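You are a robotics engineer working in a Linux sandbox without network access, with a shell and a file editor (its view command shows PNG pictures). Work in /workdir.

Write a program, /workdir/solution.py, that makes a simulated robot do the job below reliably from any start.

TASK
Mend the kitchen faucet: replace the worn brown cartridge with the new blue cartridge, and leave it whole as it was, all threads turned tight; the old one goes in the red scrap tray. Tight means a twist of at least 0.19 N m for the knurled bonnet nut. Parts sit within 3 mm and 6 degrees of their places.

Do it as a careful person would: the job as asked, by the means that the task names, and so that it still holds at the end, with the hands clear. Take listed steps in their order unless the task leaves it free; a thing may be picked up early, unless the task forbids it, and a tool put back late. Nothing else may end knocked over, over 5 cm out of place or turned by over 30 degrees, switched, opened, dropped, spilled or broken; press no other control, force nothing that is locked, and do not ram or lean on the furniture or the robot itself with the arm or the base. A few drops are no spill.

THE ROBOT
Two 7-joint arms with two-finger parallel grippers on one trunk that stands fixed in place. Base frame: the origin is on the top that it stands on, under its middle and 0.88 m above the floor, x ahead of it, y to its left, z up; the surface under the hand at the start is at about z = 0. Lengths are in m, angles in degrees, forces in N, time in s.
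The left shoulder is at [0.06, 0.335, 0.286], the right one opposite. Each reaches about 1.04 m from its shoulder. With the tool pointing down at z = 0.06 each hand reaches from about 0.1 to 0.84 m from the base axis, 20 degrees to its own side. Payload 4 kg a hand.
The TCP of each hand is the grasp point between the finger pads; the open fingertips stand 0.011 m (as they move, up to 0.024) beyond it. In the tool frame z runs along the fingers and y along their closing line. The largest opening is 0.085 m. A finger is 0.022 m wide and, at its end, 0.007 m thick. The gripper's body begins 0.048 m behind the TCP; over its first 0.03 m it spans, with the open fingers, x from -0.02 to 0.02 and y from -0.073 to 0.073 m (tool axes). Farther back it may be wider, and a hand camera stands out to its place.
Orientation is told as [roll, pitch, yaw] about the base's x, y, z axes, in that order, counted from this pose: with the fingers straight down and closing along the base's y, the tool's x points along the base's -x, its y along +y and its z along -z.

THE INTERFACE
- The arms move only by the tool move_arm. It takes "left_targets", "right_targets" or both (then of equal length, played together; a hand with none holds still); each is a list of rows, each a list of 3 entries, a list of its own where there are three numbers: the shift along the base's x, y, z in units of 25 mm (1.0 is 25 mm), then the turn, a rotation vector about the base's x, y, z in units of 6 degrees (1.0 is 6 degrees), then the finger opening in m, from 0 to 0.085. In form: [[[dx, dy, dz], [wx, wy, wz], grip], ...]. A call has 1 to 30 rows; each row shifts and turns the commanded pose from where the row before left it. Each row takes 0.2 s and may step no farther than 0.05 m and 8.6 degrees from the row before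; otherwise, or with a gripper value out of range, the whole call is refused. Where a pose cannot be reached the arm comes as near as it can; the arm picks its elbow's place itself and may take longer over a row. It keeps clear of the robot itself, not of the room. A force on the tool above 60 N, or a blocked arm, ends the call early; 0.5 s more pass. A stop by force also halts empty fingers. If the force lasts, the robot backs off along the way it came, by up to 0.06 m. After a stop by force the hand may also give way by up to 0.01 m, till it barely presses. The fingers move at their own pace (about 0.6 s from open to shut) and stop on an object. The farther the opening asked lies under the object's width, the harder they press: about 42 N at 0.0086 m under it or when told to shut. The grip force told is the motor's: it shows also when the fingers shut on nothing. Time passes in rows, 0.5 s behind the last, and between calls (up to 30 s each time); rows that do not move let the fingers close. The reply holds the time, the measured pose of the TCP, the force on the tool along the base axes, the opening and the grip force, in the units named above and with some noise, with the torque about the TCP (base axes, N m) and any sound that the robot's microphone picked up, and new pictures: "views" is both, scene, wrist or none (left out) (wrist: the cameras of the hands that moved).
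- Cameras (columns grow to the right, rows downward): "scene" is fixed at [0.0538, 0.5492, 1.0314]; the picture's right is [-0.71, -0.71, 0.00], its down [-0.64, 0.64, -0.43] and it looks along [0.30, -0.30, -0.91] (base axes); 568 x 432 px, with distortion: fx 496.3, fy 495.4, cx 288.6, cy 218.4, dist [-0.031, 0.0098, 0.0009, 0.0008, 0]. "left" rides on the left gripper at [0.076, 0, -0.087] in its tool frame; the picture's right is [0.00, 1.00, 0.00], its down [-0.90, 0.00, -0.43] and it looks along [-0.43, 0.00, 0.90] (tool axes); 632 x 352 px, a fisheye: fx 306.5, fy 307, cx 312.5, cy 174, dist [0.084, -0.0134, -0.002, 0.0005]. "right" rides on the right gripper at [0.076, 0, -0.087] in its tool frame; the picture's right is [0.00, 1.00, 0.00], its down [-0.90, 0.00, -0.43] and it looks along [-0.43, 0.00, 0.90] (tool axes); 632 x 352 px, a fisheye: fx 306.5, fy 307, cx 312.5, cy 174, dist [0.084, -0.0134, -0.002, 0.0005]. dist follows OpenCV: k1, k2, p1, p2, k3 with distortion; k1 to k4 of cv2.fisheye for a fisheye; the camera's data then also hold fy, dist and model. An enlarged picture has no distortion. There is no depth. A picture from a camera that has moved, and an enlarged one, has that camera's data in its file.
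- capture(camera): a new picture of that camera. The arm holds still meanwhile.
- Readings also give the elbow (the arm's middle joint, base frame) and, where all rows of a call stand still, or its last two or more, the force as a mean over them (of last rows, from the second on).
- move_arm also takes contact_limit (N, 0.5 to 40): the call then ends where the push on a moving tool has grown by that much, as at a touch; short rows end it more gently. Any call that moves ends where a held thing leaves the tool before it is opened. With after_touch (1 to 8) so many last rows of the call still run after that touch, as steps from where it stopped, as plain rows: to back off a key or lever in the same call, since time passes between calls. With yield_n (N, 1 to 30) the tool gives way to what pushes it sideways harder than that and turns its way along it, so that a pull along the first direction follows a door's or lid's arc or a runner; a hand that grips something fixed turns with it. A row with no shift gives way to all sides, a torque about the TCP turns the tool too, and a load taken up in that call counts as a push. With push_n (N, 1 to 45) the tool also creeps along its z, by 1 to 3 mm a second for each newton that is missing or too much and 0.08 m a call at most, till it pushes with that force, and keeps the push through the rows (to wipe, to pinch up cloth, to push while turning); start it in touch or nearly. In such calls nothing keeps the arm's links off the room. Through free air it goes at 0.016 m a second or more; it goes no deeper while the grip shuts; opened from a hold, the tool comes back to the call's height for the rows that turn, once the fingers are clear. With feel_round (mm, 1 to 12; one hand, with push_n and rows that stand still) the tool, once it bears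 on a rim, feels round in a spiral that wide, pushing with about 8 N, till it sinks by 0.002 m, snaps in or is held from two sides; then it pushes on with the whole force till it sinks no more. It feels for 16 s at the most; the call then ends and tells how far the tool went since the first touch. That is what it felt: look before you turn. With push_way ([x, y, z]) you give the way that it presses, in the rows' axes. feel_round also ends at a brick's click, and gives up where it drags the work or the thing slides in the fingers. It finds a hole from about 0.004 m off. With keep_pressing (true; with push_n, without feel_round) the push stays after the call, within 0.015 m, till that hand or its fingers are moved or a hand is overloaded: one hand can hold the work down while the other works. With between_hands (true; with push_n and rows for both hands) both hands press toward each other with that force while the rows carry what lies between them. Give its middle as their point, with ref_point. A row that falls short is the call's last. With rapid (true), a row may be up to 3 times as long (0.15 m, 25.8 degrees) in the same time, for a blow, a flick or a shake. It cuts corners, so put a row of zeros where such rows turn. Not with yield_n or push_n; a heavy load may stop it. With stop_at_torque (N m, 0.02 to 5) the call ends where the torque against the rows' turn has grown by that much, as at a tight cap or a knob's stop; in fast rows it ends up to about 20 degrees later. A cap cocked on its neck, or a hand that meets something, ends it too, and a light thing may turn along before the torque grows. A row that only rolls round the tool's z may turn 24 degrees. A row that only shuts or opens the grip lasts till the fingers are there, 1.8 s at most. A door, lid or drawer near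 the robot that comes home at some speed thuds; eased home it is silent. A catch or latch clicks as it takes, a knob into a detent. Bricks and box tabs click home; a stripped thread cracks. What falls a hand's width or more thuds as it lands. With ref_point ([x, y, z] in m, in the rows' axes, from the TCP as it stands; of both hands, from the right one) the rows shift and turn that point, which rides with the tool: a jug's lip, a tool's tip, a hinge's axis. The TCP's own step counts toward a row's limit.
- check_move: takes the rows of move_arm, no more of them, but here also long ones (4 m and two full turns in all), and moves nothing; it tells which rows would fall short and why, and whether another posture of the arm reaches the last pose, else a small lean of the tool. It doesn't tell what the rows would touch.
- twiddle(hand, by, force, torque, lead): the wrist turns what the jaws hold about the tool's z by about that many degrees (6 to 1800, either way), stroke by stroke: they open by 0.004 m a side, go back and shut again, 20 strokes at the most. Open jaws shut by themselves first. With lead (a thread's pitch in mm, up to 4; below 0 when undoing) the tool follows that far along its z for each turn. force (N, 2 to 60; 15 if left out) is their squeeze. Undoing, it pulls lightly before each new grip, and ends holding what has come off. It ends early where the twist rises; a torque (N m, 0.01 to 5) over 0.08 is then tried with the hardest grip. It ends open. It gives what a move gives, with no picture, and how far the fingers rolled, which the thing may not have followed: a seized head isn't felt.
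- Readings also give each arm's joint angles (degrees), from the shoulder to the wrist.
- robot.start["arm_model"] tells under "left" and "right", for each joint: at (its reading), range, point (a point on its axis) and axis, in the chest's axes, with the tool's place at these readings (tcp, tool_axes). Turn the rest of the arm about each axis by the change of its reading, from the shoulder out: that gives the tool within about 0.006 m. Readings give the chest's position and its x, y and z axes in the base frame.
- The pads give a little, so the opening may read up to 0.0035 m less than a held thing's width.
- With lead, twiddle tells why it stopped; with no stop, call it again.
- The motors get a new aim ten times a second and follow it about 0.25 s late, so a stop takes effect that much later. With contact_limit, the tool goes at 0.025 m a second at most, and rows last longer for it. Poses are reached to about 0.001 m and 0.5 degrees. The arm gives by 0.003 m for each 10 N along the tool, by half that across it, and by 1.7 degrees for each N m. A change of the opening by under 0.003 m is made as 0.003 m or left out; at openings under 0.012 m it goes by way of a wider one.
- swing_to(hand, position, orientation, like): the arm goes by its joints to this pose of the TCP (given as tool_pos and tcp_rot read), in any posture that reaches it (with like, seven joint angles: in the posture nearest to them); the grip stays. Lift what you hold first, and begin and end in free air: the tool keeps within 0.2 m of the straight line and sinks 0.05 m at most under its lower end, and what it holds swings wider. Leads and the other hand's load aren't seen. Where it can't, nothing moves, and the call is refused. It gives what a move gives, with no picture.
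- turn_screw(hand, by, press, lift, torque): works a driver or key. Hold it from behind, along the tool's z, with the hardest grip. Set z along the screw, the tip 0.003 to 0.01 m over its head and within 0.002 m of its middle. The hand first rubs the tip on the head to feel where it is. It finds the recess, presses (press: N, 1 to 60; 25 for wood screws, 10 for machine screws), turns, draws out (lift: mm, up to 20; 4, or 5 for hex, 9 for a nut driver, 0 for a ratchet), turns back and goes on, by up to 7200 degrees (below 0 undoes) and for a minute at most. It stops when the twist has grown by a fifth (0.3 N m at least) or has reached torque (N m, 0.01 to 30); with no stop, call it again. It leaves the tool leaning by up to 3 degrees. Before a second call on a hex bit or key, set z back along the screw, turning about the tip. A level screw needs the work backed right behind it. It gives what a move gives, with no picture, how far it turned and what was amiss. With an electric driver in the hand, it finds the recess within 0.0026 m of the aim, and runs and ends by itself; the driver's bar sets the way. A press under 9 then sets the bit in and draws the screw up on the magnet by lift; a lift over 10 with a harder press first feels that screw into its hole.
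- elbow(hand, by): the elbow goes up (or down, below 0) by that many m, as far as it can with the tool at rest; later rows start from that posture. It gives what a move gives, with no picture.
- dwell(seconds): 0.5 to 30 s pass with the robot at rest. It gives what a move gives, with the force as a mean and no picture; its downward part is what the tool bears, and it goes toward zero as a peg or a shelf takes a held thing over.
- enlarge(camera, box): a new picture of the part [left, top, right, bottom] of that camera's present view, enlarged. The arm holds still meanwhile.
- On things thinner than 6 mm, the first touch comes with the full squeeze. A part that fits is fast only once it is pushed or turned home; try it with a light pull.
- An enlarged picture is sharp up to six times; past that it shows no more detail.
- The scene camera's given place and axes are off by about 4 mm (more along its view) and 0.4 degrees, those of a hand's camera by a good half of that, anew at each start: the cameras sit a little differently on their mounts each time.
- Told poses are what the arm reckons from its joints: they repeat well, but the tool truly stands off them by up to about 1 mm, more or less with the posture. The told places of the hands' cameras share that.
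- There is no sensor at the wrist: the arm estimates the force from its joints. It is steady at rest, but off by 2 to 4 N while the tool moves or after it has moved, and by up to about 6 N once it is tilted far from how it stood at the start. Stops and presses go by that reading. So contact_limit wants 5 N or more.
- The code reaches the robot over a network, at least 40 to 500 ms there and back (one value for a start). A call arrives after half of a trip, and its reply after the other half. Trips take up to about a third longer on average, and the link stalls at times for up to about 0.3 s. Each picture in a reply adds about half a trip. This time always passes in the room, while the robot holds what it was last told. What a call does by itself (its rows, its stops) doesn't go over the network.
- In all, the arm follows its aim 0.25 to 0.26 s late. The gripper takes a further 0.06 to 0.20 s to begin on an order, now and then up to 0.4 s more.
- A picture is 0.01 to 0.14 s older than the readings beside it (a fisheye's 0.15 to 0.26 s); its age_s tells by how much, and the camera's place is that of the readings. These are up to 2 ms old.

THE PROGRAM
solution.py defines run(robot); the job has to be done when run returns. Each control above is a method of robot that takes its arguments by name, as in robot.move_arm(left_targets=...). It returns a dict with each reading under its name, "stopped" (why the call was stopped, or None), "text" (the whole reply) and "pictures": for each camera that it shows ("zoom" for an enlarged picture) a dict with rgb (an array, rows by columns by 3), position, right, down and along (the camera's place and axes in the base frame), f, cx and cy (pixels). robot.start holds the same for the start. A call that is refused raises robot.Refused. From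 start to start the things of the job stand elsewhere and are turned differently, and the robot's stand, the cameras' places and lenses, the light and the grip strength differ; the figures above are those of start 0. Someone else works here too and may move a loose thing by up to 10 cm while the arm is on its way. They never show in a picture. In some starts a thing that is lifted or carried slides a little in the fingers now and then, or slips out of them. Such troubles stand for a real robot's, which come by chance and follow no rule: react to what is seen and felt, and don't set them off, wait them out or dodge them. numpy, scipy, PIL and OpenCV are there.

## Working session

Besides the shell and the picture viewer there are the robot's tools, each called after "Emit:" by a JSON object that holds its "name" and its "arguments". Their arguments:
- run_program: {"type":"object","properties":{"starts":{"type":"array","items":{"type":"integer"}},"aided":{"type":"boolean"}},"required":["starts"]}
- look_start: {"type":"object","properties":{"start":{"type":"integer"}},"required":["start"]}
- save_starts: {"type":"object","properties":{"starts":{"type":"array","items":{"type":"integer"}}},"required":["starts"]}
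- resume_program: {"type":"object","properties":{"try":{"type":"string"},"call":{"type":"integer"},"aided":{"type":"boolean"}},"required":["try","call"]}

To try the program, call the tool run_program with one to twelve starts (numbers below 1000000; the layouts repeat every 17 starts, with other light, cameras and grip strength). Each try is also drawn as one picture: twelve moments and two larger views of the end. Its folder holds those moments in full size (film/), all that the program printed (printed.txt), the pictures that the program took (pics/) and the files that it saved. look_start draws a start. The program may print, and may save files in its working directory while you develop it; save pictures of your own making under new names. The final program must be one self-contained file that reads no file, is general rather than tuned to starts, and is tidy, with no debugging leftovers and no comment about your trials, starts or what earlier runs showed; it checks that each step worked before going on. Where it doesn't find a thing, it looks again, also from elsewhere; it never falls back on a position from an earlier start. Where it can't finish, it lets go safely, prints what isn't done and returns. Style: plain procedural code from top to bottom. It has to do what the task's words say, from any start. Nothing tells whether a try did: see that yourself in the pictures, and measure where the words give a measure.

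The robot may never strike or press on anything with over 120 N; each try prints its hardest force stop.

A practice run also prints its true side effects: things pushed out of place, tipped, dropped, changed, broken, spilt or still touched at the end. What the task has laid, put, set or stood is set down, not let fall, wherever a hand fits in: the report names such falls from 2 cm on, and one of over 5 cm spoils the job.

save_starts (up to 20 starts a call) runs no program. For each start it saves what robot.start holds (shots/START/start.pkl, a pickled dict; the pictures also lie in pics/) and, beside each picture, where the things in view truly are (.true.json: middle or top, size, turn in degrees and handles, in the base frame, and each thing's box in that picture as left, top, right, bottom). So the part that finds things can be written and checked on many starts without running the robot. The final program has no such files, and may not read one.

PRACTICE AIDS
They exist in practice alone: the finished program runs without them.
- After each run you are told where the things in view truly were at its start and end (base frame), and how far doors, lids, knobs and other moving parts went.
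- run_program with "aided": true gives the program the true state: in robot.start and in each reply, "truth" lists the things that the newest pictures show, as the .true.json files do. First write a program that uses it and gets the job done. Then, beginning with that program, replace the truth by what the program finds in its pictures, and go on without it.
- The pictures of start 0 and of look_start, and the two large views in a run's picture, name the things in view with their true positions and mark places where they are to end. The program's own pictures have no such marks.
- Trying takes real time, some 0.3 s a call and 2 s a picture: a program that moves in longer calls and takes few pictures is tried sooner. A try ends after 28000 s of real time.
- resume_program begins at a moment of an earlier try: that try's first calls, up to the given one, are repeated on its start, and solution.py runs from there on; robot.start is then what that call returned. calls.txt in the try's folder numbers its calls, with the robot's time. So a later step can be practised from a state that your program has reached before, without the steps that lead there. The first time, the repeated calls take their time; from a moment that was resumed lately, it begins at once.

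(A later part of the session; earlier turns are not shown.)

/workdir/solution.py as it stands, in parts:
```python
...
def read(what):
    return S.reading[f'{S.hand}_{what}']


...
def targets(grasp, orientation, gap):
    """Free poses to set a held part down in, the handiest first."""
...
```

Emit:
{"name": "resume_program", "arguments": {"try": "026_start311", "call": 67, "aided": true}}

```text
start 311: the program crashed; ended at 170 s after 0 calls; force stops 0; side effects: none; picture: runs/030_start311/film.png
truly, at the start (base frame, m): new blue cartridge middle [0.278, 0.399, 0.053], turned -148.0 degrees; dome cover middle [0.216, 0.537, 0.112], turned -76.0 degrees; lever handle middle [0.184, 0.528, 0.155], turned -76.0 degrees; red scrap tray top [0.278, 0.253, 0.019], turned -76.0 degrees; line laser middle [0.503, 0.484, 0.408], turned -166.0 degrees; line laser switch middle [0.513, 0.487, 0.463], turned to -25.0 degrees (shut -25.0, open 25.0); outlet tester middle [0.506, 0.351, 0.377], turned -76.0 degrees; laser measure middle [0.471, 0.61, 0.374], turned -166.0 degrees; laser measure button middle [0.486, 0.614, 0.391], slid to -0.0 (shut 0.0, open 0.003); carpenters pencil middle [0.59, 0.124, 0.364], turned -163.0 degrees; staple gun lever middle [0.598, 0.07, 0.134], turned to -0.0 degrees (shut 0.0, open 24.0); tape measure middle [0.568, 0.232, 0.38], turned -96.0 degrees; filled panel middle [0.299, 0.03, 0.01], turned -73.0 degrees; voltage pen middle [0.444, 0.706, 0.37], turned -166.0 degrees; staple gun middle [0.573, 0.059, 0.058], turned -156.0 degrees; sander switch middle [0.463, 0.262, 0.108], turned to -25.0 degrees (shut -25.0, open 25.0)
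truly, at the end (base frame, m): new blue cartridge middle [0.278, 0.399, 0.053], turned -148.0 degrees; dome cover middle [0.215, 0.537, 0.112], turned -76.0 degrees; lever handle middle [0.184, 0.528, 0.129], turned -77.0 degrees; red scrap tray top [0.278, 0.253, 0.019], turned -76.0 degrees; faucet body middle [0.169, 0.525, 0.058], turned -76.0 degrees; faucet job board middle [0.206, 0.534, 0.015], turned -76.0 degrees; faucet leaflet middle [0.443, 0.649, 0.133], turned -76.0 degrees; laser measure middle [0.471, 0.61, 0.374], turned -166.0 degrees; laser measure button middle [0.486, 0.614, 0.391], slid to -0.0 (shut 0.0, open 0.003); voltage pen middle [0.444, 0.706, 0.37], turned -166.0 degrees; red scrap tray middle [0.278, 0.253, 0.029], turned -76.0 degrees; line laser middle [0.503, 0.484, 0.408], turned -166.0 degrees; voltage pen button middle [0.49, 0.718, 0.383], slid to -0.0 (shut 0.0, open 0.003); moisture meter middle [0.416, 0.803, 0.373], turned -166.0 degrees; sander switch middle [0.463, 0.262, 0.108], turned to -25.0 degrees (shut -25.0, open 25.0); outlet tester middle [0.506, 0.351, 0.377], turned -76.0 degrees
truly, parts that move: line laser switch turns from -25 (shut) to 25 (open) degrees: -25 at the start, -25 to -25 on the way, -25 at the end; laser measure button slides from 0 (shut) to 3 (open) mm: -0 at the start, -0 to -0 on the way, -0 at the end; staple gun lever turns from 0 (shut) to 24 (open) degrees: -0 at the start, -0 to -0 on the way, -0 at the end; sander switch turns from -25 (shut) to 25 (open) degrees: -25 at the start, -25 to -25 on the way, -25 at the end; voltage pen button slides from 0 (shut) to 3 (open) mm: -0 at the start, -0 to -0 on the way, -0 at the end; moisture meter button slides from 0 (shut) to 3 (open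) mm: -0 at the start, -0 to -0 on the way, -0 at the end; sanding pad turns from 0 (shut) to 360 (open) degrees: -0 at the start, -0 to -0 on the way, -0 at the end; charged battery gauge button slides from 0 (shut) to 2 (open) mm: -0 at the start, -0 to -0 on the way, -0 at the end
Traceback (most recent call last):
  File "solution.py", line 1756, in run
    _D.log=open('log.txt','w'); _D.drops=3; _D.fakes=4; _D.rng=np.random.default_rng(int(robot.start['pictures']['scene']['rgb'].sum())); t=time.process_time()
                                                                                         ~~~~~~~~~~~~~~~~~~~~~~~^^^^^^^^^
KeyError: 'scene'
```

```bash
cd /workdir && sed -i "s/int(robot.start\['pictures'\]\['scene'\]\['rgb'\].sum())/1/" solution.py
```

```text
(no output)
```

Emit:
{"name": "resume_program", "arguments": {"try": "026_start311", "call": 67, "aided": true}}

```text
start 311: the program ran to its end; ended at 1249 s after 561 calls; force stops 0; side effects: none; picture: runs/031_start311/film.png
truly, at the start (base frame, m): new blue cartridge middle [0.278, 0.399, 0.053], turned -148.0 degrees; dome cover middle [0.216, 0.537, 0.112], turned -76.0 degrees; lever handle middle [0.184, 0.528, 0.155], turned -76.0 degrees; red scrap tray top [0.278, 0.253, 0.019], turned -76.0 degrees; line laser middle [0.503, 0.484, 0.408], turned -166.0 degrees; line laser switch middle [0.513, 0.487, 0.463], turned to -25.0 degrees (shut -25.0, open 25.0); outlet tester middle [0.506, 0.351, 0.377], turned -76.0 degrees; laser measure middle [0.471, 0.61, 0.374], turned -166.0 degrees; laser measure button middle [0.486, 0.614, 0.391], slid to -0.0 (shut 0.0, open 0.003); carpenters pencil middle [0.59, 0.124, 0.364], turned -163.0 degrees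; staple gun lever middle [0.598, 0.07, 0.134], turned to -0.0 degrees (shut 0.0, open 24.0); tape measure middle [0.568, 0.232, 0.38], turned -96.0 degrees; filled panel middle [0.299, 0.03, 0.01], turned -73.0 degrees; voltage pen middle [0.444, 0.706, 0.37], turned -166.0 degrees; staple gun middle [0.573, 0.059, 0.058], turned -156.0 degrees; sander switch middle [0.463, 0.262, 0.108], turned to -25.0 degrees (shut -25.0, open 25.0)
truly, at the end (base frame, m): dome cover middle [0.216, 0.538, 0.112], turned -77.0 degrees; lever handle middle [0.184, 0.529, 0.155], turned -76.0 degrees; worn brown cartridge middle [0.28, 0.253, 0.057], turned -76.0 degrees; red scrap tray top [0.278, 0.253, 0.019], turned -76.0 degrees; faucet body middle [0.169, 0.525, 0.058], turned -76.0 degrees; faucet job board middle [0.206, 0.534, 0.015], turned -76.0 degrees; laser measure middle [0.471, 0.61, 0.374], turned -166.0 degrees; laser measure button middle [0.486, 0.614, 0.391], slid to -0.0 (shut 0.0, open 0.003); voltage pen middle [0.444, 0.706, 0.37], turned -166.0 degrees; line laser middle [0.503, 0.484, 0.408], turned -166.0 degrees; faucet leaflet middle [0.443, 0.649, 0.133], turned -76.0 degrees; voltage pen button middle [0.49, 0.718, 0.383], slid to -0.0 (shut 0.0, open 0.003); line laser switch middle [0.513, 0.487, 0.463], turned to -25.0 degrees (shut -25.0, open 25.0); moisture meter middle [0.416, 0.803, 0.373], turned -166.0 degrees; outlet tester middle [0.506, 0.351, 0.377], turned -76.0 degrees; red scrap tray middle [0.278, 0.253, 0.029], turned -76.0 degrees
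truly, parts that move: line laser switch turns from -25 (shut) to 25 (open) degrees: -25 at the start, -25 to -25 on the way, -25 at the end; laser measure button slides from 0 (shut) to 3 (open) mm: -0 at the start, -0 to -0 on the way, -0 at the end; staple gun lever turns from 0 (shut) to 24 (open) degrees: -0 at the start, -0 to -0 on the way, -0 at the end; sander switch turns from -25 (shut) to 25 (open) degrees: -25 at the start, -25 to -25 on the way, -25 at the end; voltage pen button slides from 0 (shut) to 3 (open) mm: -0 at the start, -0 to -0 on the way, -0 at the end; sanding pad turns from 0 (shut) to 360 (open) degrees: -0 at the start, -0 to -0 on the way, -0 at the end; sander battery gauge button slides from 0 (shut) to 2 (open) mm: -0 at the start, -0 to -0 on the way, -0 at the end; charged battery gauge button slides from 0 (shut) to 2 (open) mm: -0 at the start, -0 to -0 on the way, -0 at the end
Trying anew: the pressure ring is not where it was.
The faucet is mended.
```

```bash
cd /workdir && python3 dev/sum.py 031 | cut -c1-170; cat dev/src/*.py > solution.py; cp solution.py dev/final_b.py; awk 'length>120' solution.py | wc -l; grep -n "truth\|open(\|pickle\|_DROP\|_log" solution.py; python3 -c "
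import ast,re
s=open('solution.py').read(); exec(s)
t=ast.parse(s)
names=[n.name for n in t.body if isinstance(n,(ast.FunctionDef,ast.ClassDef))]
for n in t.body:
    if isinstance(n,ast.Assign):
        for x in ast.walk(n.targets[0]):
            if isinstance(x,ast.Name): names.append(x.id)
print('unused',[n for n in names if len(re.findall(r'\b'+n+r'\b',s))<2])
for f in t.body:
    if isinstance(f,ast.FunctionDef):
        st={x.id for x in ast.walk(f) if isinstance(x,ast.Name) and isinstance(x.ctx,ast.Store)}|{a.arg for a in f.args.args}; ld={x.id for x in ast.walk(f) if isinstance(x,ast.Name) and isinstance(x.ctx,ast.Load)}
        if st-ld-{'_'}: print(f.name,st-ld)
"; tail -24 solution.py; wc solution.py
```

```text
== 031_start311 561 1248.8 end cpu 98 unwinds 1
   12 191.6 identified lever 0.25 [-46.6 -5.7 71.9] y169.7 t89.4 6s
   12 191.6 identified lever 0.60 [-3.4 0.7 150.7] y1.2 t63.6 3s
   44 291.5 identified lever 0.63 [52.6 319.7 16.7] y118.5 t0.3 7s
   195 617.1 !! Mishap the pressure ring is not where it was | hand [-50.2 165.1 43.1] y-0.6 t0.4 w54.3 None
   214 656.2 identified ring 0.27 [-56.4 130.5 32.8] y-89.8 t87.4 1s
   214 656.2 identified ring 0.67 [-70.4 230.5 16.4] y24.7 t3.0 1s
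   222 683.4 identified ring 0.68 [-70.5 230.1 17. ] y-0.3 t2.5 1s
  marks ne .75/.79 le .56/.69 do .65/.77 nu .82/.85 ri .07/.78 ol .70/.74 | tw 0.72 0.72 -0.04 snap
  errs ne 0.1,0.1,0.3 do 0.4,0.2,0.0 nu 0.6,0.0,0.2 ri 0.6,0.3,0.3 ol -0.2,0.2,0.5 le -0.5,0.3,0.3
0
unused ['run']
looks_blue {'name'}


def run(robot):
    S.__dict__.update(robot=robot, reading=robot.start, tray=None, held=None, snapped=False, bumps=0,
                      hints={}, last={}, laid=set(), unsure=False, taken=[])
    S.where = dict.fromkeys((*STACK, 'old', 'new'))
    steps = [('find the job board', find_bench),
             ('find the faucet', find_faucet),
             ('find the tray and the new cartridge', take_stock),
             *[(f'take off the {PARTS[name].title}', take_off, name) for name in STACK],
             ('scrap the worn cartridge', scrap, 'old'),
             *[(f'fit the {PARTS[name].title}', put_on, name) for name in ('new', *STACK[::-1])],
             ('see that the worn cartridge is still in the tray', scrap, 'old')]
    try:
        while steps:
            persist(*steps[0][1:])
            steps.pop(0)
        print('The faucet is mended.')
    except (Stuck, robot.Refused, ValueError, cv2.error) as trouble:
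        print(f"Stopped: {trouble}. Not done: {', '.join(step[0] for step in steps)}.")
    try:
        withdraw()
    except (Mishap, Stuck, robot.Refused) as trouble:
        print(f'The hand is not clear: {trouble}.')
 1653  9065 70336 solution.py
```

Emit:
{"name": "run_program", "arguments": {"starts": [312,313,314,315,316,317,318,319,320,321,322,328]}}

```text
start 312: the program ran to its end; ended at 900 s after 425 calls; force stops 0; side effects: none; picture: runs/032_start312/film.png
truly, at the start (base frame, m): new blue cartridge middle [0.359, 0.2, 0.053], turned 44.0 degrees; dome cover middle [0.308, 0.393, 0.112], turned -85.0 degrees; lever handle middle [0.275, 0.39, 0.155], turned -85.0 degrees; red scrap tray top [0.325, 0.103, 0.019], turned -85.0 degrees; laser measure middle [0.572, 0.425, 0.374], turned -175.0 degrees; voltage pen middle [0.56, 0.525, 0.37], turned -175.0 degrees; laser measure button middle [0.588, 0.427, 0.391], slid to -0.0 (shut 0.0, open 0.003); voltage pen button middle [0.607, 0.529, 0.383], slid to -0.0 (shut 0.0, open 0.003); outlet tester middle [0.566, 0.164, 0.377], turned -85.0 degrees; moisture meter middle [0.548, 0.624, 0.373], turned -175.0 degrees; line laser middle [0.584, 0.296, 0.408], turned -175.0 degrees; tape measure middle [0.608, 0.037, 0.38], turned -105.0 degrees; line laser switch middle [0.594, 0.297, 0.463], turned to -25.0 degrees (shut -25.0, open 25.0); carpenters pencil middle [0.613, -0.073, 0.364], turned -172.0 degrees; faucet leaflet middle [0.543, 0.456, 0.133], turned -87.0 degrees; stud finder middle [0.542, 0.744, 0.376], turned -175.0 degrees
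truly, at the end (base frame, m): dome cover middle [0.309, 0.393, 0.112], turned -84.0 degrees; lever handle middle [0.275, 0.39, 0.156], turned -85.0 degrees; worn brown cartridge middle [0.323, 0.105, 0.057], turned -87.0 degrees; red scrap tray top [0.325, 0.103, 0.019], turned -85.0 degrees; faucet body middle [0.261, 0.388, 0.058], turned -85.0 degrees; faucet job board middle [0.299, 0.392, 0.015], turned -85.0 degrees; laser measure middle [0.572, 0.425, 0.374], turned -175.0 degrees; laser measure button middle [0.588, 0.427, 0.391], slid to -0.0 (shut 0.0, open 0.003); voltage pen middle [0.56, 0.525, 0.37], turned -175.0 degrees; line laser middle [0.584, 0.296, 0.408], turned -175.0 degrees; faucet leaflet middle [0.543, 0.456, 0.133], turned -87.0 degrees; voltage pen button middle [0.607, 0.529, 0.383], slid to -0.0 (shut 0.0, open 0.003); line laser switch middle [0.594, 0.297, 0.463], turned to -25.0 degrees (shut -25.0, open 25.0); moisture meter middle [0.548, 0.624, 0.373], turned -175.0 degrees; outlet tester middle [0.566, 0.164, 0.377], turned -85.0 degrees; red scrap tray middle [0.325, 0.103, 0.029], turned -85.0 degrees
truly, parts that move: laser measure button slides from 0 (shut) to 3 (open) mm: -0 at the start, -0 to -0 on the way, -0 at the end; voltage pen button slides from 0 (shut) to 3 (open) mm: -0 at the start, -0 to -0 on the way, -0 at the end; line laser switch turns from -25 (shut) to 25 (open) degrees: -25 at the start, -25 to -25 on the way, -25 at the end; stud finder button slides from 0 (shut) to 3 (open) mm: -0 at the start, -0 to -0 on the way, -0 at the end; spares drawer slides from 0 (shut) to 133 (open) mm: 0 at the start, 0 to 0 on the way, 0 at the end; sander switch turns from -25 (shut) to 25 (open) degrees: -25 at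 the start, -25 to -25 on the way, -25 at the end; sanding pad turns from 0 (shut) to 360 (open) degrees: -0 at the start, -0 to -0 on the way, -0 at the end; wedges drawer slides from 0 (shut) to 133 (open) mm: 0 at the start, 0 to 0 on the way, 0 at the end
The faucet is mended.

start 313: the program ran to its end; ended at 711 s after 370 calls; force stops 0; side effects: none; picture: runs/032_start313/film.png
truly, at the start (base frame, m): new blue cartridge middle [0.166, 0.186, 0.053], turned 178.0 degrees; dome cover middle [0.263, 0.383, 0.112], turned -88.0 degrees; lever handle middle [0.229, 0.382, 0.155], turned -88.0 degrees; red scrap tray top [0.263, 0.093, 0.019], turned -88.0 degrees; voltage pen middle [0.522, 0.5, 0.37], turned -178.0 degrees; moisture meter middle [0.515, 0.6, 0.373], turned -178.0 degrees; outlet tester middle [0.507, 0.139, 0.377], turned -88.0 degrees; laser measure middle [0.528, 0.4, 0.374], turned -178.0 degrees; carpenters pencil middle [0.54, -0.1, 0.364], turned -175.0 degrees; sander switch middle [0.446, 0.062, 0.108], turned to -25.0 degrees (shut -25.0, open 25.0); moisture meter button middle [0.542, 0.601, 0.389], slid to -0.0 (shut 0.0, open 0.003); voltage pen button middle [0.569, 0.502, 0.383], slid to -0.0 (shut 0.0, open 0.003); laser measure button middle [0.544, 0.401, 0.391], slid to -0.0 (shut 0.0, open 0.003); orbital sander middle [0.49, 0.049, 0.078], turned 92.0 degrees; stud finder middle [0.516, 0.72, 0.376], turned -178.0 degrees; staple gun lever middle [0.537, -0.155, 0.134], turned to -0.0 degrees (shut 0.0, open 24.0)
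truly, at the end (base frame, m): dome cover middle [0.264, 0.383, 0.112], turned -87.0 degrees; lever handle middle [0.23, 0.382, 0.156], turned -88.0 degrees; worn brown cartridge middle [0.264, 0.092, 0.057], turned -87.0 degrees; red scrap tray top [0.263, 0.093, 0.019], turned -88.0 degrees; faucet body middle [0.215, 0.381, 0.058], turned -88.0 degrees; faucet job board middle [0.253, 0.382, 0.015], turned -88.0 degrees; laser measure middle [0.528, 0.4, 0.374], turned -178.0 degrees; voltage pen middle [0.522, 0.5, 0.37], turned -178.0 degrees; faucet leaflet middle [0.498, 0.443, 0.133], turned -90.0 degrees; moisture meter middle [0.515, 0.6, 0.373], turned -178.0 degrees; moisture meter button middle [0.542, 0.601, 0.389], slid to -0.0 (shut 0.0, open 0.003); red scrap tray middle [0.263, 0.093, 0.029], turned -88.0 degrees; sander switch middle [0.446, 0.062, 0.108], turned to -25.0 degrees (shut -25.0, open 25.0); stud finder middle [0.516, 0.72, 0.376], turned -178.0 degrees
truly, parts that move: sander switch turns from -25 (shut) to 25 (open) degrees: -25 at the start, -25 to -25 on the way, -25 at the end; moisture meter button slides from 0 (shut) to 3 (open) mm: -0 at the start, -0 to -0 on the way, -0 at the end; voltage pen button slides from 0 (shut) to 3 (open) mm: -0 at the start, -0 to -0 on the way, -0 at the end; laser measure button slides from 0 (shut) to 3 (open) mm: -0 at the start, -0 to -0 on the way, -0 at the end; staple gun lever turns from 0 (shut) to 24 (open) degrees: -0 at the start, -0 to -0 on the way, -0 at the end; line laser switch turns from -25 (shut) to 25 (open) degrees: -25 at the start, -25 to -25 on the way, -25 at the end; spares drawer slides from 0 (shut) to 133 (open) mm: 0 at the start, 0 to 0 on the way, 0 at the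 end; flat battery gauge button slides from 0 (shut) to 2 (open) mm: -0 at the start, -0 to -0 on the way, -0 at the end
The faucet is mended.

start 314: the program ran to its end; ended at 898 s after 463 calls; force stops 0; side effects: none; picture: runs/032_start314/film.png
truly, at the start (base frame, m): new blue cartridge middle [0.493, -0.361, 0.053], turned -130.0 degrees; dome cover middle [0.407, -0.206, 0.112], turned -80.0 degrees; lever handle middle [0.373, -0.211, 0.155], turned -80.0 degrees; red scrap tray top [0.445, -0.493, 0.019], turned -80.0 degrees; voltage pen middle [0.647, -0.055, 0.37], turned -170.0 degrees; stud finder middle [0.613, 0.162, 0.376], turned -170.0 degrees; red scrap tray middle [0.445, -0.493, 0.029], turned -80.0 degrees; laser measure middle [0.666, -0.154, 0.374], turned -170.0 degrees; outlet tester middle [0.68, -0.415, 0.377], turned -80.0 degrees; stud finder button middle [0.628, 0.164, 0.395], slid to -0.0 (shut 0.0, open 0.003); sander switch middle [0.63, -0.5, 0.108], turned to -25.0 degrees (shut -25.0, open 25.0); tape measure middle [0.732, -0.538, 0.38], turned -100.0 degrees; faucet body middle [0.359, -0.214, 0.058], turned -80.0 degrees; filled panel middle [0.448, -0.718, 0.01], turned -77.0 degrees; faucet job board middle [0.397, -0.207, 0.015], turned -80.0 degrees; faucet leaflet middle [0.643, -0.137, 0.133], turned -80.0 degrees
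truly, at the end (base frame, m): new blue cartridge middle [0.405, -0.206, 0.117], turned -80.0 degrees; dome cover middle [0.408, -0.206, 0.112], turned -85.0 degrees; lever handle middle [0.374, -0.211, 0.156], turned -80.0 degrees; worn brown cartridge middle [0.442, -0.494, 0.057], turned -80.0 degrees; red scrap tray top [0.445, -0.493, 0.019], turned -80.0 degrees; faucet body middle [0.359, -0.213, 0.058], turned -81.0 degrees; faucet job board middle [0.397, -0.207, 0.015], turned -80.0 degrees; voltage pen middle [0.647, -0.055, 0.37], turned -170.0 degrees; line laser middle [0.688, -0.282, 0.408], turned -170.0 degrees; faucet leaflet middle [0.643, -0.137, 0.133], turned -80.0 degrees; wedges drawer middle [0.584, 0.369, 0.385], slid to 0.0 (shut 0.0, open 0.133); spares drawer middle [0.584, 0.369, 0.307], slid to 0.0 (shut 0.0, open 0.133); outlet tester middle [0.68, -0.415, 0.377], turned -80.0 degrees; red scrap tray middle [0.445, -0.493, 0.029], turned -80.0 degrees; glue block middle [0.211, 0.5, 0.018], turned -75.0 degrees; sander switch middle [0.63, -0.5, 0.108], turned to -25.0 degrees (shut -25.0, open 25.0)
truly, parts that move: stud finder button slides from 0 (shut) to 3 (open) mm: -0 at the start, -0 to -0 on the way, -0 at the end; sander switch turns from -25 (shut) to 25 (open) degrees: -25 at the start, -25 to -25 on the way, -25 at the end; wedges drawer slides from 0 (shut) to 133 (open) mm: 0 at the start, 0 to 0 on the way, 0 at the end; spares drawer slides from 0 (shut) to 133 (open) mm: 0 at the start, 0 to 0 on the way, 0 at the end; sanding pad turns from 0 (shut) to 360 (open) degrees: -0 at the start, -0 to -0 on the way, -0 at the end; charged battery gauge button slides from 0 (shut) to 2 (open) mm: -0 at the start, -0 to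 -0 on the way, -0 at the end; sander battery gauge button slides from 0 (shut) to 2 (open) mm: -0 at the start, -0 to -0 on the way, -0 at the end; flat battery gauge button slides from 0 (shut) to 2 (open) mm: -0 at the start, -0 to -0 on the way, -0 at the end
Trying anew: the dome cover slipped out of the fingers.
The faucet is mended.

start 315: the program ran to its end; ended at 1276 s after 524 calls; force stops 0; side effects: none; picture: runs/032_start315/film.png
truly, at the start (base frame, m): new blue cartridge middle [0.421, 0.139, 0.053], turned -53.0 degrees; dome cover middle [0.441, 0.332, 0.112], turned -103.0 degrees; lever handle middle [0.408, 0.34, 0.155], turned -103.0 degrees; red scrap tray top [0.364, 0.052, 0.019], turned -103.0 degrees; outlet tester middle [0.611, 0.032, 0.377], turned -103.0 degrees; tape measure middle [0.61, -0.101, 0.38], turned -123.0 degrees; carpenters pencil middle [0.58, -0.207, 0.364], turned 170.0 degrees; sander switch middle [0.531, -0.026, 0.108], turned to -25.0 degrees (shut -25.0, open 25.0); laser measure middle [0.7, 0.278, 0.374], turned 167.0 degrees; line laser middle [0.67, 0.152, 0.408], turned 167.0 degrees; voltage pen middle [0.721, 0.376, 0.37], turned 167.0 degrees; faucet body middle [0.394, 0.343, 0.058], turned -103.0 degrees; laser measure button middle [0.716, 0.275, 0.391], slid to -0.0 (shut 0.0, open 0.003); moisture meter middle [0.741, 0.474, 0.373], turned 167.0 degrees; faucet job board middle [0.431, 0.334, 0.015], turned -103.0 degrees; red scrap tray middle [0.364, 0.052, 0.029], turned -103.0 degrees
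truly, at the end (base frame, m): dome cover middle [0.442, 0.332, 0.112], turned -103.0 degrees; lever handle middle [0.408, 0.34, 0.156], turned -103.0 degrees; worn brown cartridge middle [0.367, 0.05, 0.057], turned -104.0 degrees; red scrap tray top [0.364, 0.052, 0.019], turned -103.0 degrees; faucet body middle [0.394, 0.343, 0.058], turned -103.0 degrees; faucet job board middle [0.431, 0.334, 0.015], turned -103.0 degrees; laser measure middle [0.7, 0.278, 0.374], turned 167.0 degrees; line laser middle [0.67, 0.152, 0.408], turned 167.0 degrees; faucet leaflet middle [0.683, 0.294, 0.133], turned -103.0 degrees; outlet tester middle [0.611, 0.032, 0.377], turned -103.0 degrees; red scrap tray middle [0.364, 0.052, 0.029], turned -103.0 degrees; sander switch middle [0.531, -0.026, 0.108], turned to -25.0 degrees (shut -25.0, open 25.0)
truly, parts that move: sander switch turns from -25 (shut) to 25 (open) degrees: -25 at the start, -25 to -25 on the way, -25 at the end; laser measure button slides from 0 (shut) to 3 (open) mm: -0 at the start, -0 to -0 on the way, -0 at the end; stud finder button slides from 0 (shut) to 3 (open) mm: -0 at the start, -0 to -0 on the way, -0 at the end; sanding pad turns from 0 (shut) to 360 (open) degrees: -0 at the start, -0 to -0 on the way, -0 at the end; sander battery gauge button slides from 0 (shut) to 2 (open) mm: -0 at the start, -0 to -0 on the way, -0 at the end; charged battery gauge button slides from 0 (shut) to 2 (open) mm: -0 at the start, -0 to -0 on the way, -0 at the end; staple gun lever turns from 0 (shut) to 24 (open) degrees: -0 at the start, -0 to -0 on the way, -0 at the end
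Trying anew: the lever slipped out of the fingers.
The faucet is mended.

start 316: the program ran to its end; ended at 811 s after 401 calls; force stops 0; side effects: none; picture: runs/032_start316/film.png
truly, at the start (base frame, m): new blue cartridge middle [0.308, 0.156, 0.053], turned 160.0 degrees; dome cover middle [0.429, 0.271, 0.112], turned -104.0 degrees; lever handle middle [0.397, 0.279, 0.155], turned -104.0 degrees; red scrap tray top [0.348, -0.008, 0.019], turned -104.0 degrees; outlet tester middle [0.595, -0.032, 0.377], turned -104.0 degrees; tape measure middle [0.592, -0.165, 0.38], turned -124.0 degrees; line laser middle [0.656, 0.087, 0.408], turned 166.0 degrees; sander switch middle [0.514, -0.089, 0.108], turned to -25.0 degrees (shut -25.0, open 25.0); carpenters pencil middle [0.56, -0.271, 0.364], turned 169.0 degrees; red scrap tray middle [0.348, -0.008, 0.029], turned -104.0 degrees; laser measure middle [0.688, 0.213, 0.374], turned 166.0 degrees; faucet body middle [0.383, 0.282, 0.058], turned -104.0 degrees; orbital sander middle [0.553, -0.113, 0.078], turned 76.0 degrees; voltage pen middle [0.71, 0.31, 0.37], turned 166.0 degrees; faucet job board middle [0.419, 0.273, 0.015], turned -104.0 degrees; sander battery middle [0.63, -0.121, 0.083], turned 76.0 degrees
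truly, at the end (base frame, m): dome cover middle [0.43, 0.271, 0.112], turned -105.0 degrees; lever handle middle [0.397, 0.279, 0.156], turned -105.0 degrees; worn brown cartridge middle [0.348, -0.007, 0.057], turned -104.0 degrees; red scrap tray top [0.348, -0.008, 0.019], turned -104.0 degrees; faucet body middle [0.383, 0.282, 0.058], turned -104.0 degrees; faucet job board middle [0.42, 0.273, 0.015], turned -104.0 degrees; faucet leaflet middle [0.658, 0.224, 0.133], turned -104.0 degrees; moisture meter middle [0.732, 0.408, 0.373], turned 166.0 degrees; red scrap tray middle [0.348, -0.008, 0.029], turned -104.0 degrees; sander switch middle [0.514, -0.089, 0.108], turned to -25.0 degrees (shut -25.0, open 25.0); stud finder middle [0.767, 0.523, 0.376], turned 166.0 degrees
truly, parts that move: sander switch turns from -25 (shut) to 25 (open) degrees: -25 at the start, -25 to -25 on the way, -25 at the end; voltage pen button slides from 0 (shut) to 3 (open) mm: -0 at the start, -0 to -0 on the way, -0 at the end; sanding pad turns from 0 (shut) to 360 (open) degrees: -0 at the start, -0 to -0 on the way, -0 at the end; spares drawer slides from 0 (shut) to 133 (open) mm: 0 at the start, 0 to 0 on the way, 0 at the end; sander battery gauge button slides from 0 (shut) to 2 (open) mm: -0 at the start, -0 to -0 on the way, -0 at the end; staple gun lever turns from 0 (shut) to 24 (open) degrees: -0 at the start, -0 to -0 on the way, -0 at the end
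The faucet is mended.

start 317: the program ran to its end; ended at 810 s after 432 calls; force stops 0; side effects: none; picture: runs/032_start317/film.png
truly, at the start (base frame, m): new blue cartridge middle [0.466, -0.36, 0.053], turned -29.0 degrees; dome cover middle [0.381, -0.189, 0.112], turned -81.0 degrees; lever handle middle [0.348, -0.194, 0.155], turned -81.0 degrees; red scrap tray top [0.417, -0.477, 0.019], turned -81.0 degrees; moisture meter middle [0.604, 0.057, 0.373], turned -171.0 degrees; voltage pen middle [0.623, -0.041, 0.37], turned -171.0 degrees; laser measure middle [0.641, -0.139, 0.374], turned -171.0 degrees; voltage pen button middle [0.67, -0.034, 0.383], slid to -0.0 (shut 0.0, open 0.003); outlet tester middle [0.653, -0.401, 0.377], turned -81.0 degrees; stud finder middle [0.591, 0.177, 0.376], turned -171.0 degrees; faucet body middle [0.333, -0.197, 0.058], turned -81.0 degrees; tape measure middle [0.703, -0.525, 0.38], turned -101.0 degrees; faucet leaflet middle [0.603, -0.125, 0.133], turned -81.0 degrees; red scrap tray middle [0.417, -0.477, 0.029], turned -81.0 degrees; faucet job board middle [0.371, -0.191, 0.015], turned -81.0 degrees; sander switch middle [0.601, -0.485, 0.108], turned to -25.0 degrees (shut -25.0, open 25.0)
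truly, at the end (base frame, m): new blue cartridge middle [0.38, -0.189, 0.117], turned -81.0 degrees; dome cover middle [0.382, -0.188, 0.112], turned -76.0 degrees; lever handle middle [0.348, -0.195, 0.156], turned -80.0 degrees; worn brown cartridge middle [0.416, -0.475, 0.057], turned -81.0 degrees; red scrap tray top [0.417, -0.477, 0.019], turned -81.0 degrees; faucet body middle [0.334, -0.196, 0.058], turned -81.0 degrees; faucet job board middle [0.371, -0.191, 0.015], turned -81.0 degrees; voltage pen middle [0.623, -0.041, 0.37], turned -171.0 degrees; faucet leaflet middle [0.603, -0.125, 0.133], turned -81.0 degrees; line laser middle [0.662, -0.268, 0.408], turned -171.0 degrees; spares drawer middle [0.563, 0.384, 0.307], slid to 0.0 (shut 0.0, open 0.133); moisture meter middle [0.604, 0.057, 0.373], turned -171.0 degrees; outlet tester middle [0.653, -0.401, 0.377], turned -81.0 degrees; moisture meter button middle [0.631, 0.062, 0.389], slid to -0.0 (shut 0.0, open 0.003); red scrap tray middle [0.417, -0.477, 0.029], turned -81.0 degrees; glue block middle [0.192, 0.518, 0.018], turned -76.0 degrees
truly, parts that move: voltage pen button slides from 0 (shut) to 3 (open) mm: -0 at the start, -0 to -0 on the way, -0 at the end; sander switch turns from -25 (shut) to 25 (open) degrees: -25 at the start, -25 to -25 on the way, -25 at the end; spares drawer slides from 0 (shut) to 133 (open) mm: 0 at the start, 0 to 0 on the way, 0 at the end; charged battery gauge button slides from 0 (shut) to 2 (open) mm: -0 at the start, -0 to -0 on the way, -0 at the end; sanding pad turns from 0 (shut) to 360 (open) degrees: -0 at the start, -0 to -0 on the way, -0 at the end; sander battery gauge button slides from 0 (shut) to 2 (open) mm: -0 at the start,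 -0 to -0 on the way, -0 at the end; flat battery gauge button slides from 0 (shut) to 2 (open) mm: -0 at the start, -0 to -0 on the way, -0 at the end; staple gun lever turns from 0 (shut) to 24 (open) degrees: -0 at the start, -0 to -0 on the way, -0 at the end
Trying anew: there is no free way for the hand.
The faucet is mended.

start 318: the program ran to its end; ended at 720 s after 343 calls; force stops 0; side effects: none; picture: runs/032_start318/film.png
truly, at the start (base frame, m): new blue cartridge middle [0.436, 0.275, 0.053], turned 170.0 degrees; dome cover middle [0.358, 0.336, 0.112], turned -95.0 degrees; lever handle middle [0.325, 0.339, 0.155], turned -95.0 degrees; red scrap tray top [0.324, 0.048, 0.019], turned -95.0 degrees; outlet tester middle [0.572, 0.066, 0.377], turned -95.0 degrees; tape measure middle [0.591, -0.066, 0.38], turned -115.0 degrees; sander switch middle [0.502, -0.004, 0.108], turned to -25.0 degrees (shut -25.0, open 25.0); moisture meter middle [0.634, 0.522, 0.373], turned 175.0 degrees; red scrap tray middle [0.324, 0.048, 0.029], turned -95.0 degrees; orbital sander middle [0.544, -0.022, 0.078], turned 85.0 degrees; voltage pen middle [0.629, 0.422, 0.37], turned 175.0 degrees; line laser middle [0.612, 0.193, 0.408], turned 175.0 degrees; spares drawer middle [0.672, 0.849, 0.307], slid to 0.0 (shut 0.0, open 0.133); sander battery middle [0.621, -0.016, 0.083], turned 85.0 degrees; sanding pad middle [0.545, -0.013, 0.007], turned to -0.0 degrees (shut 0.0, open 360.0); staple gun lever middle [0.567, -0.23, 0.134], turned to -0.0 degrees (shut 0.0, open 24.0)
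truly, at the end (base frame, m): dome cover middle [0.359, 0.336, 0.112], turned -98.0 degrees; lever handle middle [0.325, 0.339, 0.156], turned -95.0 degrees; worn brown cartridge middle [0.326, 0.051, 0.057], turned -95.0 degrees; red scrap tray top [0.324, 0.048, 0.019], turned -95.0 degrees; faucet body middle [0.31, 0.34, 0.058], turned -95.0 degrees; faucet job board middle [0.348, 0.337, 0.015], turned -95.0 degrees; laser measure middle [0.623, 0.322, 0.374], turned 175.0 degrees; line laser middle [0.612, 0.193, 0.408], turned 175.0 degrees; faucet leaflet middle [0.596, 0.353, 0.133], turned -96.0 degrees; outlet tester middle [0.572, 0.066, 0.377], turned -95.0 degrees; red scrap tray middle [0.324, 0.048, 0.029], turned -95.0 degrees; sander switch middle [0.502, -0.004, 0.108], turned to -25.0 degrees (shut -25.0, open 25.0)
truly, parts that move: sander switch turns from -25 (shut) to 25 (open) degrees: -25 at the start, -25 to -25 on the way, -25 at the end; spares drawer slides from 0 (shut) to 133 (open) mm: 0 at the start, 0 to 0 on the way, 0 at the end; sanding pad turns from 0 (shut) to 360 (open) degrees: -0 at the start, -0 to -0 on the way, -0 at the end; staple gun lever turns from 0 (shut) to 24 (open) degrees: -0 at the start, -0 to -0 on the way, -0 at the end; laser measure button slides from 0 (shut) to 3 (open) mm: -0 at the start, -0 to -0 on the way, -0 at the end; flat battery gauge button slides from 0 (shut) to 2 (open) mm: -0 at the start, -0 to -0 on the way, -0 at the end; brads drawer slides from 0 (shut) to 133 (open) mm: -0 at the start, -0 to -0 on the way, -0 at the end; sander battery gauge button slides from 0 (shut) to 2 (open) mm: -0 at the start, -0 to -0 on the way, -0 at the end
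The faucet is mended.

start 319: the program ran to its end; ended at 869 s after 420 calls; force stops 0; side effects: none; picture: runs/032_start319/film.png
truly, at the start (base frame, m): new blue cartridge middle [0.441, -0.454, 0.053], turned 62.0 degrees; dome cover middle [0.389, -0.274, 0.112], turned -82.0 degrees; lever handle middle [0.355, -0.278, 0.155], turned -82.0 degrees; red scrap tray top [0.417, -0.562, 0.019], turned -82.0 degrees; moisture meter middle [0.618, -0.033, 0.373], turned -172.0 degrees; moisture meter button middle [0.646, -0.03, 0.389], slid to -0.0 (shut 0.0, open 0.003); voltage pen middle [0.635, -0.132, 0.37], turned -172.0 degrees; stud finder middle [0.608, 0.087, 0.376], turned -172.0 degrees; stud finder button middle [0.623, 0.089, 0.395], slid to -0.0 (shut 0.0, open 0.003); laser measure middle [0.65, -0.231, 0.374], turned -172.0 degrees; laser measure button middle [0.666, -0.229, 0.391], slid to -0.0 (shut 0.0, open 0.003); outlet tester middle [0.655, -0.492, 0.377], turned -82.0 degrees; line laser middle [0.667, -0.36, 0.408], turned -172.0 degrees; tape measure middle [0.702, -0.617, 0.38], turned -102.0 degrees; red scrap tray middle [0.417, -0.562, 0.029], turned -82.0 degrees; sander switch middle [0.601, -0.575, 0.108], turned to -25.0 degrees (shut -25.0, open 25.0)
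truly, at the end (base frame, m): new blue cartridge middle [0.387, -0.274, 0.117], turned -82.0 degrees; dome cover middle [0.389, -0.273, 0.112], turned -78.0 degrees; lever handle middle [0.356, -0.278, 0.156], turned -82.0 degrees; worn brown cartridge middle [0.416, -0.564, 0.057], turned -82.0 degrees; red scrap tray top [0.417, -0.562, 0.019], turned -82.0 degrees; faucet body middle [0.341, -0.28, 0.058], turned -83.0 degrees; faucet job board middle [0.379, -0.275, 0.015], turned -82.0 degrees; laser measure middle [0.65, -0.231, 0.374], turned -172.0 degrees; voltage pen middle [0.635, -0.132, 0.37], turned -172.0 degrees; line laser middle [0.667, -0.36, 0.408], turned -172.0 degrees; brads drawer middle [0.569, 0.424, 0.307], slid to -0.0 (shut 0.0, open 0.133); faucet leaflet middle [0.621, -0.184, 0.133], turned -84.0 degrees; moisture meter middle [0.618, -0.033, 0.373], turned -172.0 degrees; outlet tester middle [0.655, -0.492, 0.377], turned -82.0 degrees; wedges drawer middle [0.586, 0.294, 0.385], slid to 0.0 (shut 0.0, open 0.133); spares drawer middle [0.586, 0.294, 0.307], slid to 0.0 (shut 0.0, open 0.133)
truly, parts that move: moisture meter button slides from 0 (shut) to 3 (open) mm: -0 at the start, -0 to -0 on the way, -0 at the end; stud finder button slides from 0 (shut) to 3 (open) mm: -0 at the start, -0 to -0 on the way, -0 at the end; laser measure button slides from 0 (shut) to 3 (open) mm: -0 at the start, -0 to -0 on the way, -0 at the end; sander switch turns from -25 (shut) to 25 (open) degrees: -25 at the start, -25 to -25 on the way, -25 at the end; brads drawer slides from 0 (shut) to 133 (open) mm: -0 at the start, -0 to -0 on the way, -0 at the end; wedges drawer slides from 0 (shut) to 133 (open) mm: 0 at the start, 0 to 0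 on the way, 0 at the end; spares drawer slides from 0 (shut) to 133 (open) mm: 0 at the start, 0 to 0 on the way, 0 at the end; charged battery gauge button slides from 0 (shut) to 2 (open) mm: -0 at the start, -0 to -0 on the way, -0 at the end
Trying anew: the dome cover slipped out of the fingers.
The faucet is mended.

start 320: the program ran to its end; ended at 698 s after 346 calls; force stops 0; side effects: none; picture: runs/032_start320/film.png
truly, at the start (base frame, m): new blue cartridge middle [0.275, 0.195, 0.053], turned 36.0 degrees; dome cover middle [0.386, 0.365, 0.112], turned -95.0 degrees; lever handle middle [0.352, 0.368, 0.155], turned -95.0 degrees; red scrap tray top [0.351, 0.077, 0.019], turned -95.0 degrees; outlet tester middle [0.598, 0.094, 0.377], turned -95.0 degrees; voltage pen middle [0.657, 0.45, 0.37], turned 175.0 degrees; moisture meter middle [0.662, 0.55, 0.373], turned 175.0 degrees; laser measure middle [0.651, 0.35, 0.374], turned 175.0 degrees; sander switch middle [0.528, 0.024, 0.108], turned to -25.0 degrees (shut -25.0, open 25.0); red scrap tray middle [0.351, 0.077, 0.029], turned -95.0 degrees; line laser middle [0.639, 0.221, 0.408], turned 175.0 degrees; faucet body middle [0.338, 0.369, 0.058], turned -95.0 degrees; stud finder middle [0.678, 0.669, 0.376], turned 175.0 degrees; orbital sander middle [0.571, 0.007, 0.078], turned 85.0 degrees; line laser switch middle [0.649, 0.22, 0.463], turned to -25.0 degrees (shut -25.0, open 25.0); faucet job board middle [0.376, 0.366, 0.015], turned -95.0 degrees
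truly, at the end (base frame, m): dome cover middle [0.387, 0.365, 0.112], turned -94.0 degrees; lever handle middle [0.353, 0.368, 0.156], turned -95.0 degrees; worn brown cartridge middle [0.35, 0.079, 0.057], turned -90.0 degrees; red scrap tray top [0.351, 0.077, 0.019], turned -95.0 degrees; faucet body middle [0.338, 0.369, 0.058], turned -95.0 degrees; faucet job board middle [0.376, 0.366, 0.015], turned -95.0 degrees; laser measure middle [0.651, 0.35, 0.374], turned 175.0 degrees; line laser middle [0.639, 0.221, 0.408], turned 175.0 degrees; faucet leaflet middle [0.625, 0.341, 0.133], turned -96.0 degrees; line laser switch middle [0.649, 0.22, 0.463], turned to -25.0 degrees (shut -25.0, open 25.0); outlet tester middle [0.598, 0.094, 0.377], turned -95.0 degrees; red scrap tray middle [0.351, 0.077, 0.029], turned -95.0 degrees; sander switch middle [0.528, 0.024, 0.108], turned to -25.0 degrees (shut -25.0, open 25.0)
truly, parts that move: sander switch turns from -25 (shut) to 25 (open) degrees: -25 at the start, -25 to -25 on the way, -25 at the end; line laser switch turns from -25 (shut) to 25 (open) degrees: -25 at the start, -25 to -25 on the way, -25 at the end; sanding pad turns from 0 (shut) to 360 (open) degrees: -0 at the start, -0 to -0 on the way, -0 at the end; sander battery gauge button slides from 0 (shut) to 2 (open) mm: -0 at the start, -0 to -0 on the way, -0 at the end; staple gun lever turns from 0 (shut) to 24 (open) degrees: -0 at the start, -0 to -0 on the way, -0 at the end
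The faucet is mended.

start 321: the program ran to its end; ended at 678 s after 348 calls; force stops 0; side effects: none; picture: runs/032_start321/film.png
truly, at the start (base frame, m): new blue cartridge middle [0.412, 0.372, 0.053], turned 118.0 degrees; dome cover middle [0.32, 0.385, 0.112], turned -91.0 degrees; lever handle middle [0.286, 0.386, 0.155], turned -91.0 degrees; red scrap tray top [0.307, 0.095, 0.019], turned -91.0 degrees; outlet tester middle [0.552, 0.131, 0.377], turned -91.0 degrees; stud finder middle [0.588, 0.711, 0.376], turned 179.0 degrees; tape measure middle [0.581, 0.001, 0.38], turned -111.0 degrees; voltage pen middle [0.583, 0.491, 0.37], turned 179.0 degrees; voltage pen button middle [0.631, 0.49, 0.383], slid to -0.0 (shut 0.0, open 0.003); sander switch middle [0.488, 0.056, 0.108], turned to -25.0 degrees (shut -25.0, open 25.0); carpenters pencil middle [0.575, -0.109, 0.364], turned -178.0 degrees; line laser middle [0.584, 0.261, 0.408], turned 179.0 degrees; laser measure middle [0.585, 0.391, 0.374], turned 179.0 degrees; orbital sander middle [0.532, 0.042, 0.078], turned 89.0 degrees; red scrap tray middle [0.307, 0.095, 0.029], turned -91.0 degrees; spares drawer middle [0.595, 0.92, 0.307], slid to 0.0 (shut 0.0, open 0.133)
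truly, at the end (base frame, m): dome cover middle [0.321, 0.385, 0.112], turned -91.0 degrees; lever handle middle [0.287, 0.386, 0.156], turned -91.0 degrees; worn brown cartridge middle [0.308, 0.098, 0.057], turned -89.0 degrees; red scrap tray top [0.307, 0.095, 0.019], turned -91.0 degrees; faucet body middle [0.272, 0.386, 0.058], turned -91.0 degrees; faucet job board middle [0.31, 0.385, 0.015], turned -91.0 degrees; line laser middle [0.584, 0.261, 0.408], turned 179.0 degrees; faucet leaflet middle [0.559, 0.413, 0.133], turned -92.0 degrees; outlet tester middle [0.552, 0.131, 0.377], turned -91.0 degrees; red scrap tray middle [0.307, 0.095, 0.029], turned -91.0 degrees; sander switch middle [0.488, 0.056, 0.108], turned to -25.0 degrees (shut -25.0, open 25.0)
truly, parts that move: voltage pen button slides from 0 (shut) to 3 (open) mm: -0 at the start, -0 to -0 on the way, -0 at the end; sander switch turns from -25 (shut) to 25 (open) degrees: -25 at the start, -25 to -25 on the way, -25 at the end; spares drawer slides from 0 (shut) to 133 (open) mm: 0 at the start, 0 to 0 on the way, 0 at the end; wedges drawer slides from 0 (shut) to 133 (open) mm: 0 at the start, 0 to 0 on the way, 0 at the end; flat battery gauge button slides from 0 (shut) to 2 (open) mm: -0 at the start, -0 to -0 on the way, -0 at the end; sander battery gauge button slides from 0 (shut) to 2 (open) mm: -0 at the start, -0 to -0 on the way, -0 at the end; sanding pad turns from 0 (shut) to 360 (open) degrees: -0 at the start, -0 to -0 on the way, -0 at the end; staple gun lever turns from 0 (shut) to 24 (open) degrees: -0 at the start, -0 to -0 on the way, -0 at the end
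The faucet is mended.

start 322: the program ran to its end; ended at 779 s after 411 calls; force stops 0; side effects: none; picture: runs/032_start322/film.png
truly, at the start (base frame, m): new blue cartridge middle [0.437, -0.377, 0.053], turned -29.0 degrees; dome cover middle [0.358, -0.193, 0.112], turned -81.0 degrees; lever handle middle [0.325, -0.198, 0.155], turned -81.0 degrees; red scrap tray top [0.393, -0.481, 0.019], turned -81.0 degrees; voltage pen middle [0.6, -0.045, 0.37], turned -171.0 degrees; moisture meter middle [0.582, 0.053, 0.373], turned -171.0 degrees; laser measure middle [0.619, -0.143, 0.374], turned -171.0 degrees; voltage pen button middle [0.647, -0.038, 0.383], slid to -0.0 (shut 0.0, open 0.003); laser measure button middle [0.634, -0.141, 0.391], slid to -0.0 (shut 0.0, open 0.003); stud finder middle [0.569, 0.173, 0.376], turned -171.0 degrees; stud finder button middle [0.583, 0.175, 0.395], slid to -0.0 (shut 0.0, open 0.003); outlet tester middle [0.629, -0.405, 0.377], turned -81.0 degrees; line laser middle [0.639, -0.272, 0.408], turned -171.0 degrees; tape measure middle [0.679, -0.529, 0.38], turned -101.0 degrees; carpenters pencil middle [0.692, -0.638, 0.364], turned -168.0 degrees; faucet leaflet middle [0.593, -0.114, 0.133], turned -80.0 degrees
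truly, at the end (base frame, m): new blue cartridge middle [0.357, -0.193, 0.117], turned -81.0 degrees; dome cover middle [0.358, -0.192, 0.112], turned -81.0 degrees; lever handle middle [0.325, -0.198, 0.156], turned -81.0 degrees; worn brown cartridge middle [0.393, -0.482, 0.057], turned -81.0 degrees; red scrap tray top [0.393, -0.481, 0.019], turned -81.0 degrees; faucet body middle [0.311, -0.2, 0.058], turned -81.0 degrees; faucet job board middle [0.348, -0.194, 0.015], turned -81.0 degrees; laser measure middle [0.619, -0.143, 0.374], turned -171.0 degrees; laser measure button middle [0.634, -0.141, 0.391], slid to -0.0 (shut 0.0, open 0.003); voltage pen middle [0.6, -0.045, 0.37], turned -171.0 degrees; spares drawer middle [0.542, 0.38, 0.307], slid to 0.0 (shut 0.0, open 0.133); line laser middle [0.639, -0.272, 0.408], turned -171.0 degrees; faucet leaflet middle [0.593, -0.114, 0.133], turned -80.0 degrees; voltage pen button middle [0.647, -0.038, 0.383], slid to -0.0 (shut 0.0, open 0.003); line laser switch middle [0.649, -0.27, 0.463], turned to -25.0 degrees (shut -25.0, open 25.0); moisture meter middle [0.582, 0.053, 0.373], turned -171.0 degrees
truly, parts that move: voltage pen button slides from 0 (shut) to 3 (open) mm: -0 at the start, -0 to -0 on the way, -0 at the end; laser measure button slides from 0 (shut) to 3 (open) mm: -0 at the start, -0 to -0 on the way, -0 at the end; stud finder button slides from 0 (shut) to 3 (open) mm: -0 at the start, -0 to -0 on the way, -0 at the end; spares drawer slides from 0 (shut) to 133 (open) mm: 0 at the start, 0 to 0 on the way, 0 at the end; sander switch turns from -25 (shut) to 25 (open) degrees: -25 at the start, -25 to -25 on the way, -25 at the end; charged battery gauge button slides from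 0 (shut) to 2 (open) mm: -0 at the start, -0 to -0 on the way, -0 at the end; sanding pad turns from 0 (shut) to 360 (open) degrees: -0 at the start, -0 to -0 on the way, -0 at the end; sander battery gauge button slides from 0 (shut) to 2 (open) mm: -0 at the start, -0 to -0 on the way, -0 at the end
The faucet is mended.

start 328: the program ran to its end; ended at 800 s after 423 calls; force stops 0; side effects: none; picture: runs/032_start328/film.png
truly, at the start (base frame, m): new blue cartridge middle [0.278, 0.399, 0.053], turned -148.0 degrees; dome cover middle [0.216, 0.537, 0.112], turned -76.0 degrees; lever handle middle [0.184, 0.528, 0.155], turned -76.0 degrees; red scrap tray top [0.278, 0.253, 0.019], turned -76.0 degrees; line laser middle [0.503, 0.484, 0.408], turned -166.0 degrees; outlet tester middle [0.506, 0.351, 0.377], turned -76.0 degrees; laser measure middle [0.471, 0.61, 0.374], turned -166.0 degrees; laser measure button middle [0.486, 0.614, 0.391], slid to -0.0 (shut 0.0, open 0.003); carpenters pencil middle [0.59, 0.124, 0.364], turned -163.0 degrees; tape measure middle [0.568, 0.232, 0.38], turned -96.0 degrees; voltage pen middle [0.444, 0.706, 0.37], turned -166.0 degrees; voltage pen button middle [0.49, 0.718, 0.383], slid to -0.0 (shut 0.0, open 0.003); staple gun lever middle [0.598, 0.07, 0.134], turned to -0.0 degrees (shut 0.0, open 24.0); sander switch middle [0.463, 0.262, 0.108], turned to -25.0 degrees (shut -25.0, open 25.0); moisture meter middle [0.416, 0.803, 0.373], turned -166.0 degrees; moisture meter button middle [0.443, 0.809, 0.389], slid to -0.0 (shut 0.0, open 0.003)
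truly, at the end (base frame, m): dome cover middle [0.216, 0.538, 0.112], turned -76.0 degrees; lever handle middle [0.184, 0.529, 0.156], turned -75.0 degrees; worn brown cartridge middle [0.279, 0.253, 0.057], turned -74.0 degrees; red scrap tray top [0.278, 0.253, 0.019], turned -76.0 degrees; faucet body middle [0.17, 0.525, 0.058], turned -76.0 degrees; faucet job board middle [0.207, 0.534, 0.015], turned -76.0 degrees; laser measure middle [0.471, 0.61, 0.374], turned -166.0 degrees; laser measure button middle [0.486, 0.614, 0.391], slid to -0.0 (shut 0.0, open 0.003); voltage pen middle [0.444, 0.706, 0.37], turned -166.0 degrees; line laser middle [0.503, 0.484, 0.408], turned -166.0 degrees; faucet leaflet middle [0.443, 0.649, 0.133], turned -76.0 degrees; voltage pen button middle [0.49, 0.718, 0.383], slid to -0.0 (shut 0.0, open 0.003); line laser switch middle [0.513, 0.487, 0.463], turned to -25.0 degrees (shut -25.0, open 25.0); moisture meter middle [0.416, 0.803, 0.373], turned -166.0 degrees; outlet tester middle [0.506, 0.351, 0.377], turned -76.0 degrees; moisture meter button middle [0.443, 0.809, 0.389], slid to -0.0 (shut 0.0, open 0.003)
truly, parts that move: laser measure button slides from 0 (shut) to 3 (open) mm: -0 at the start, -0 to -0 on the way, -0 at the end; voltage pen button slides from 0 (shut) to 3 (open) mm: -0 at the start, -0 to -0 on the way, -0 at the end; staple gun lever turns from 0 (shut) to 24 (open) degrees: -0 at the start, -0 to -0 on the way, -0 at the end; sander switch turns from -25 (shut) to 25 (open) degrees: -25 at the start, -25 to -25 on the way, -25 at the end; moisture meter button slides from 0 (shut) to 3 (open) mm: -0 at the start, -0 to -0 on the way, -0 at the end; stud finder button slides from 0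 (shut) to 3 (open) mm: -0 at the start, -0 to -0 on the way, -0 at the end; sanding pad turns from 0 (shut) to 360 (open) degrees: -0 at the start, -0 to -0 on the way, -0 at the end; sander battery gauge button slides from 0 (shut) to 2 (open) mm: -0 at the start, -0 to -0 on the way, -0 at the end
The faucet is mended.
```

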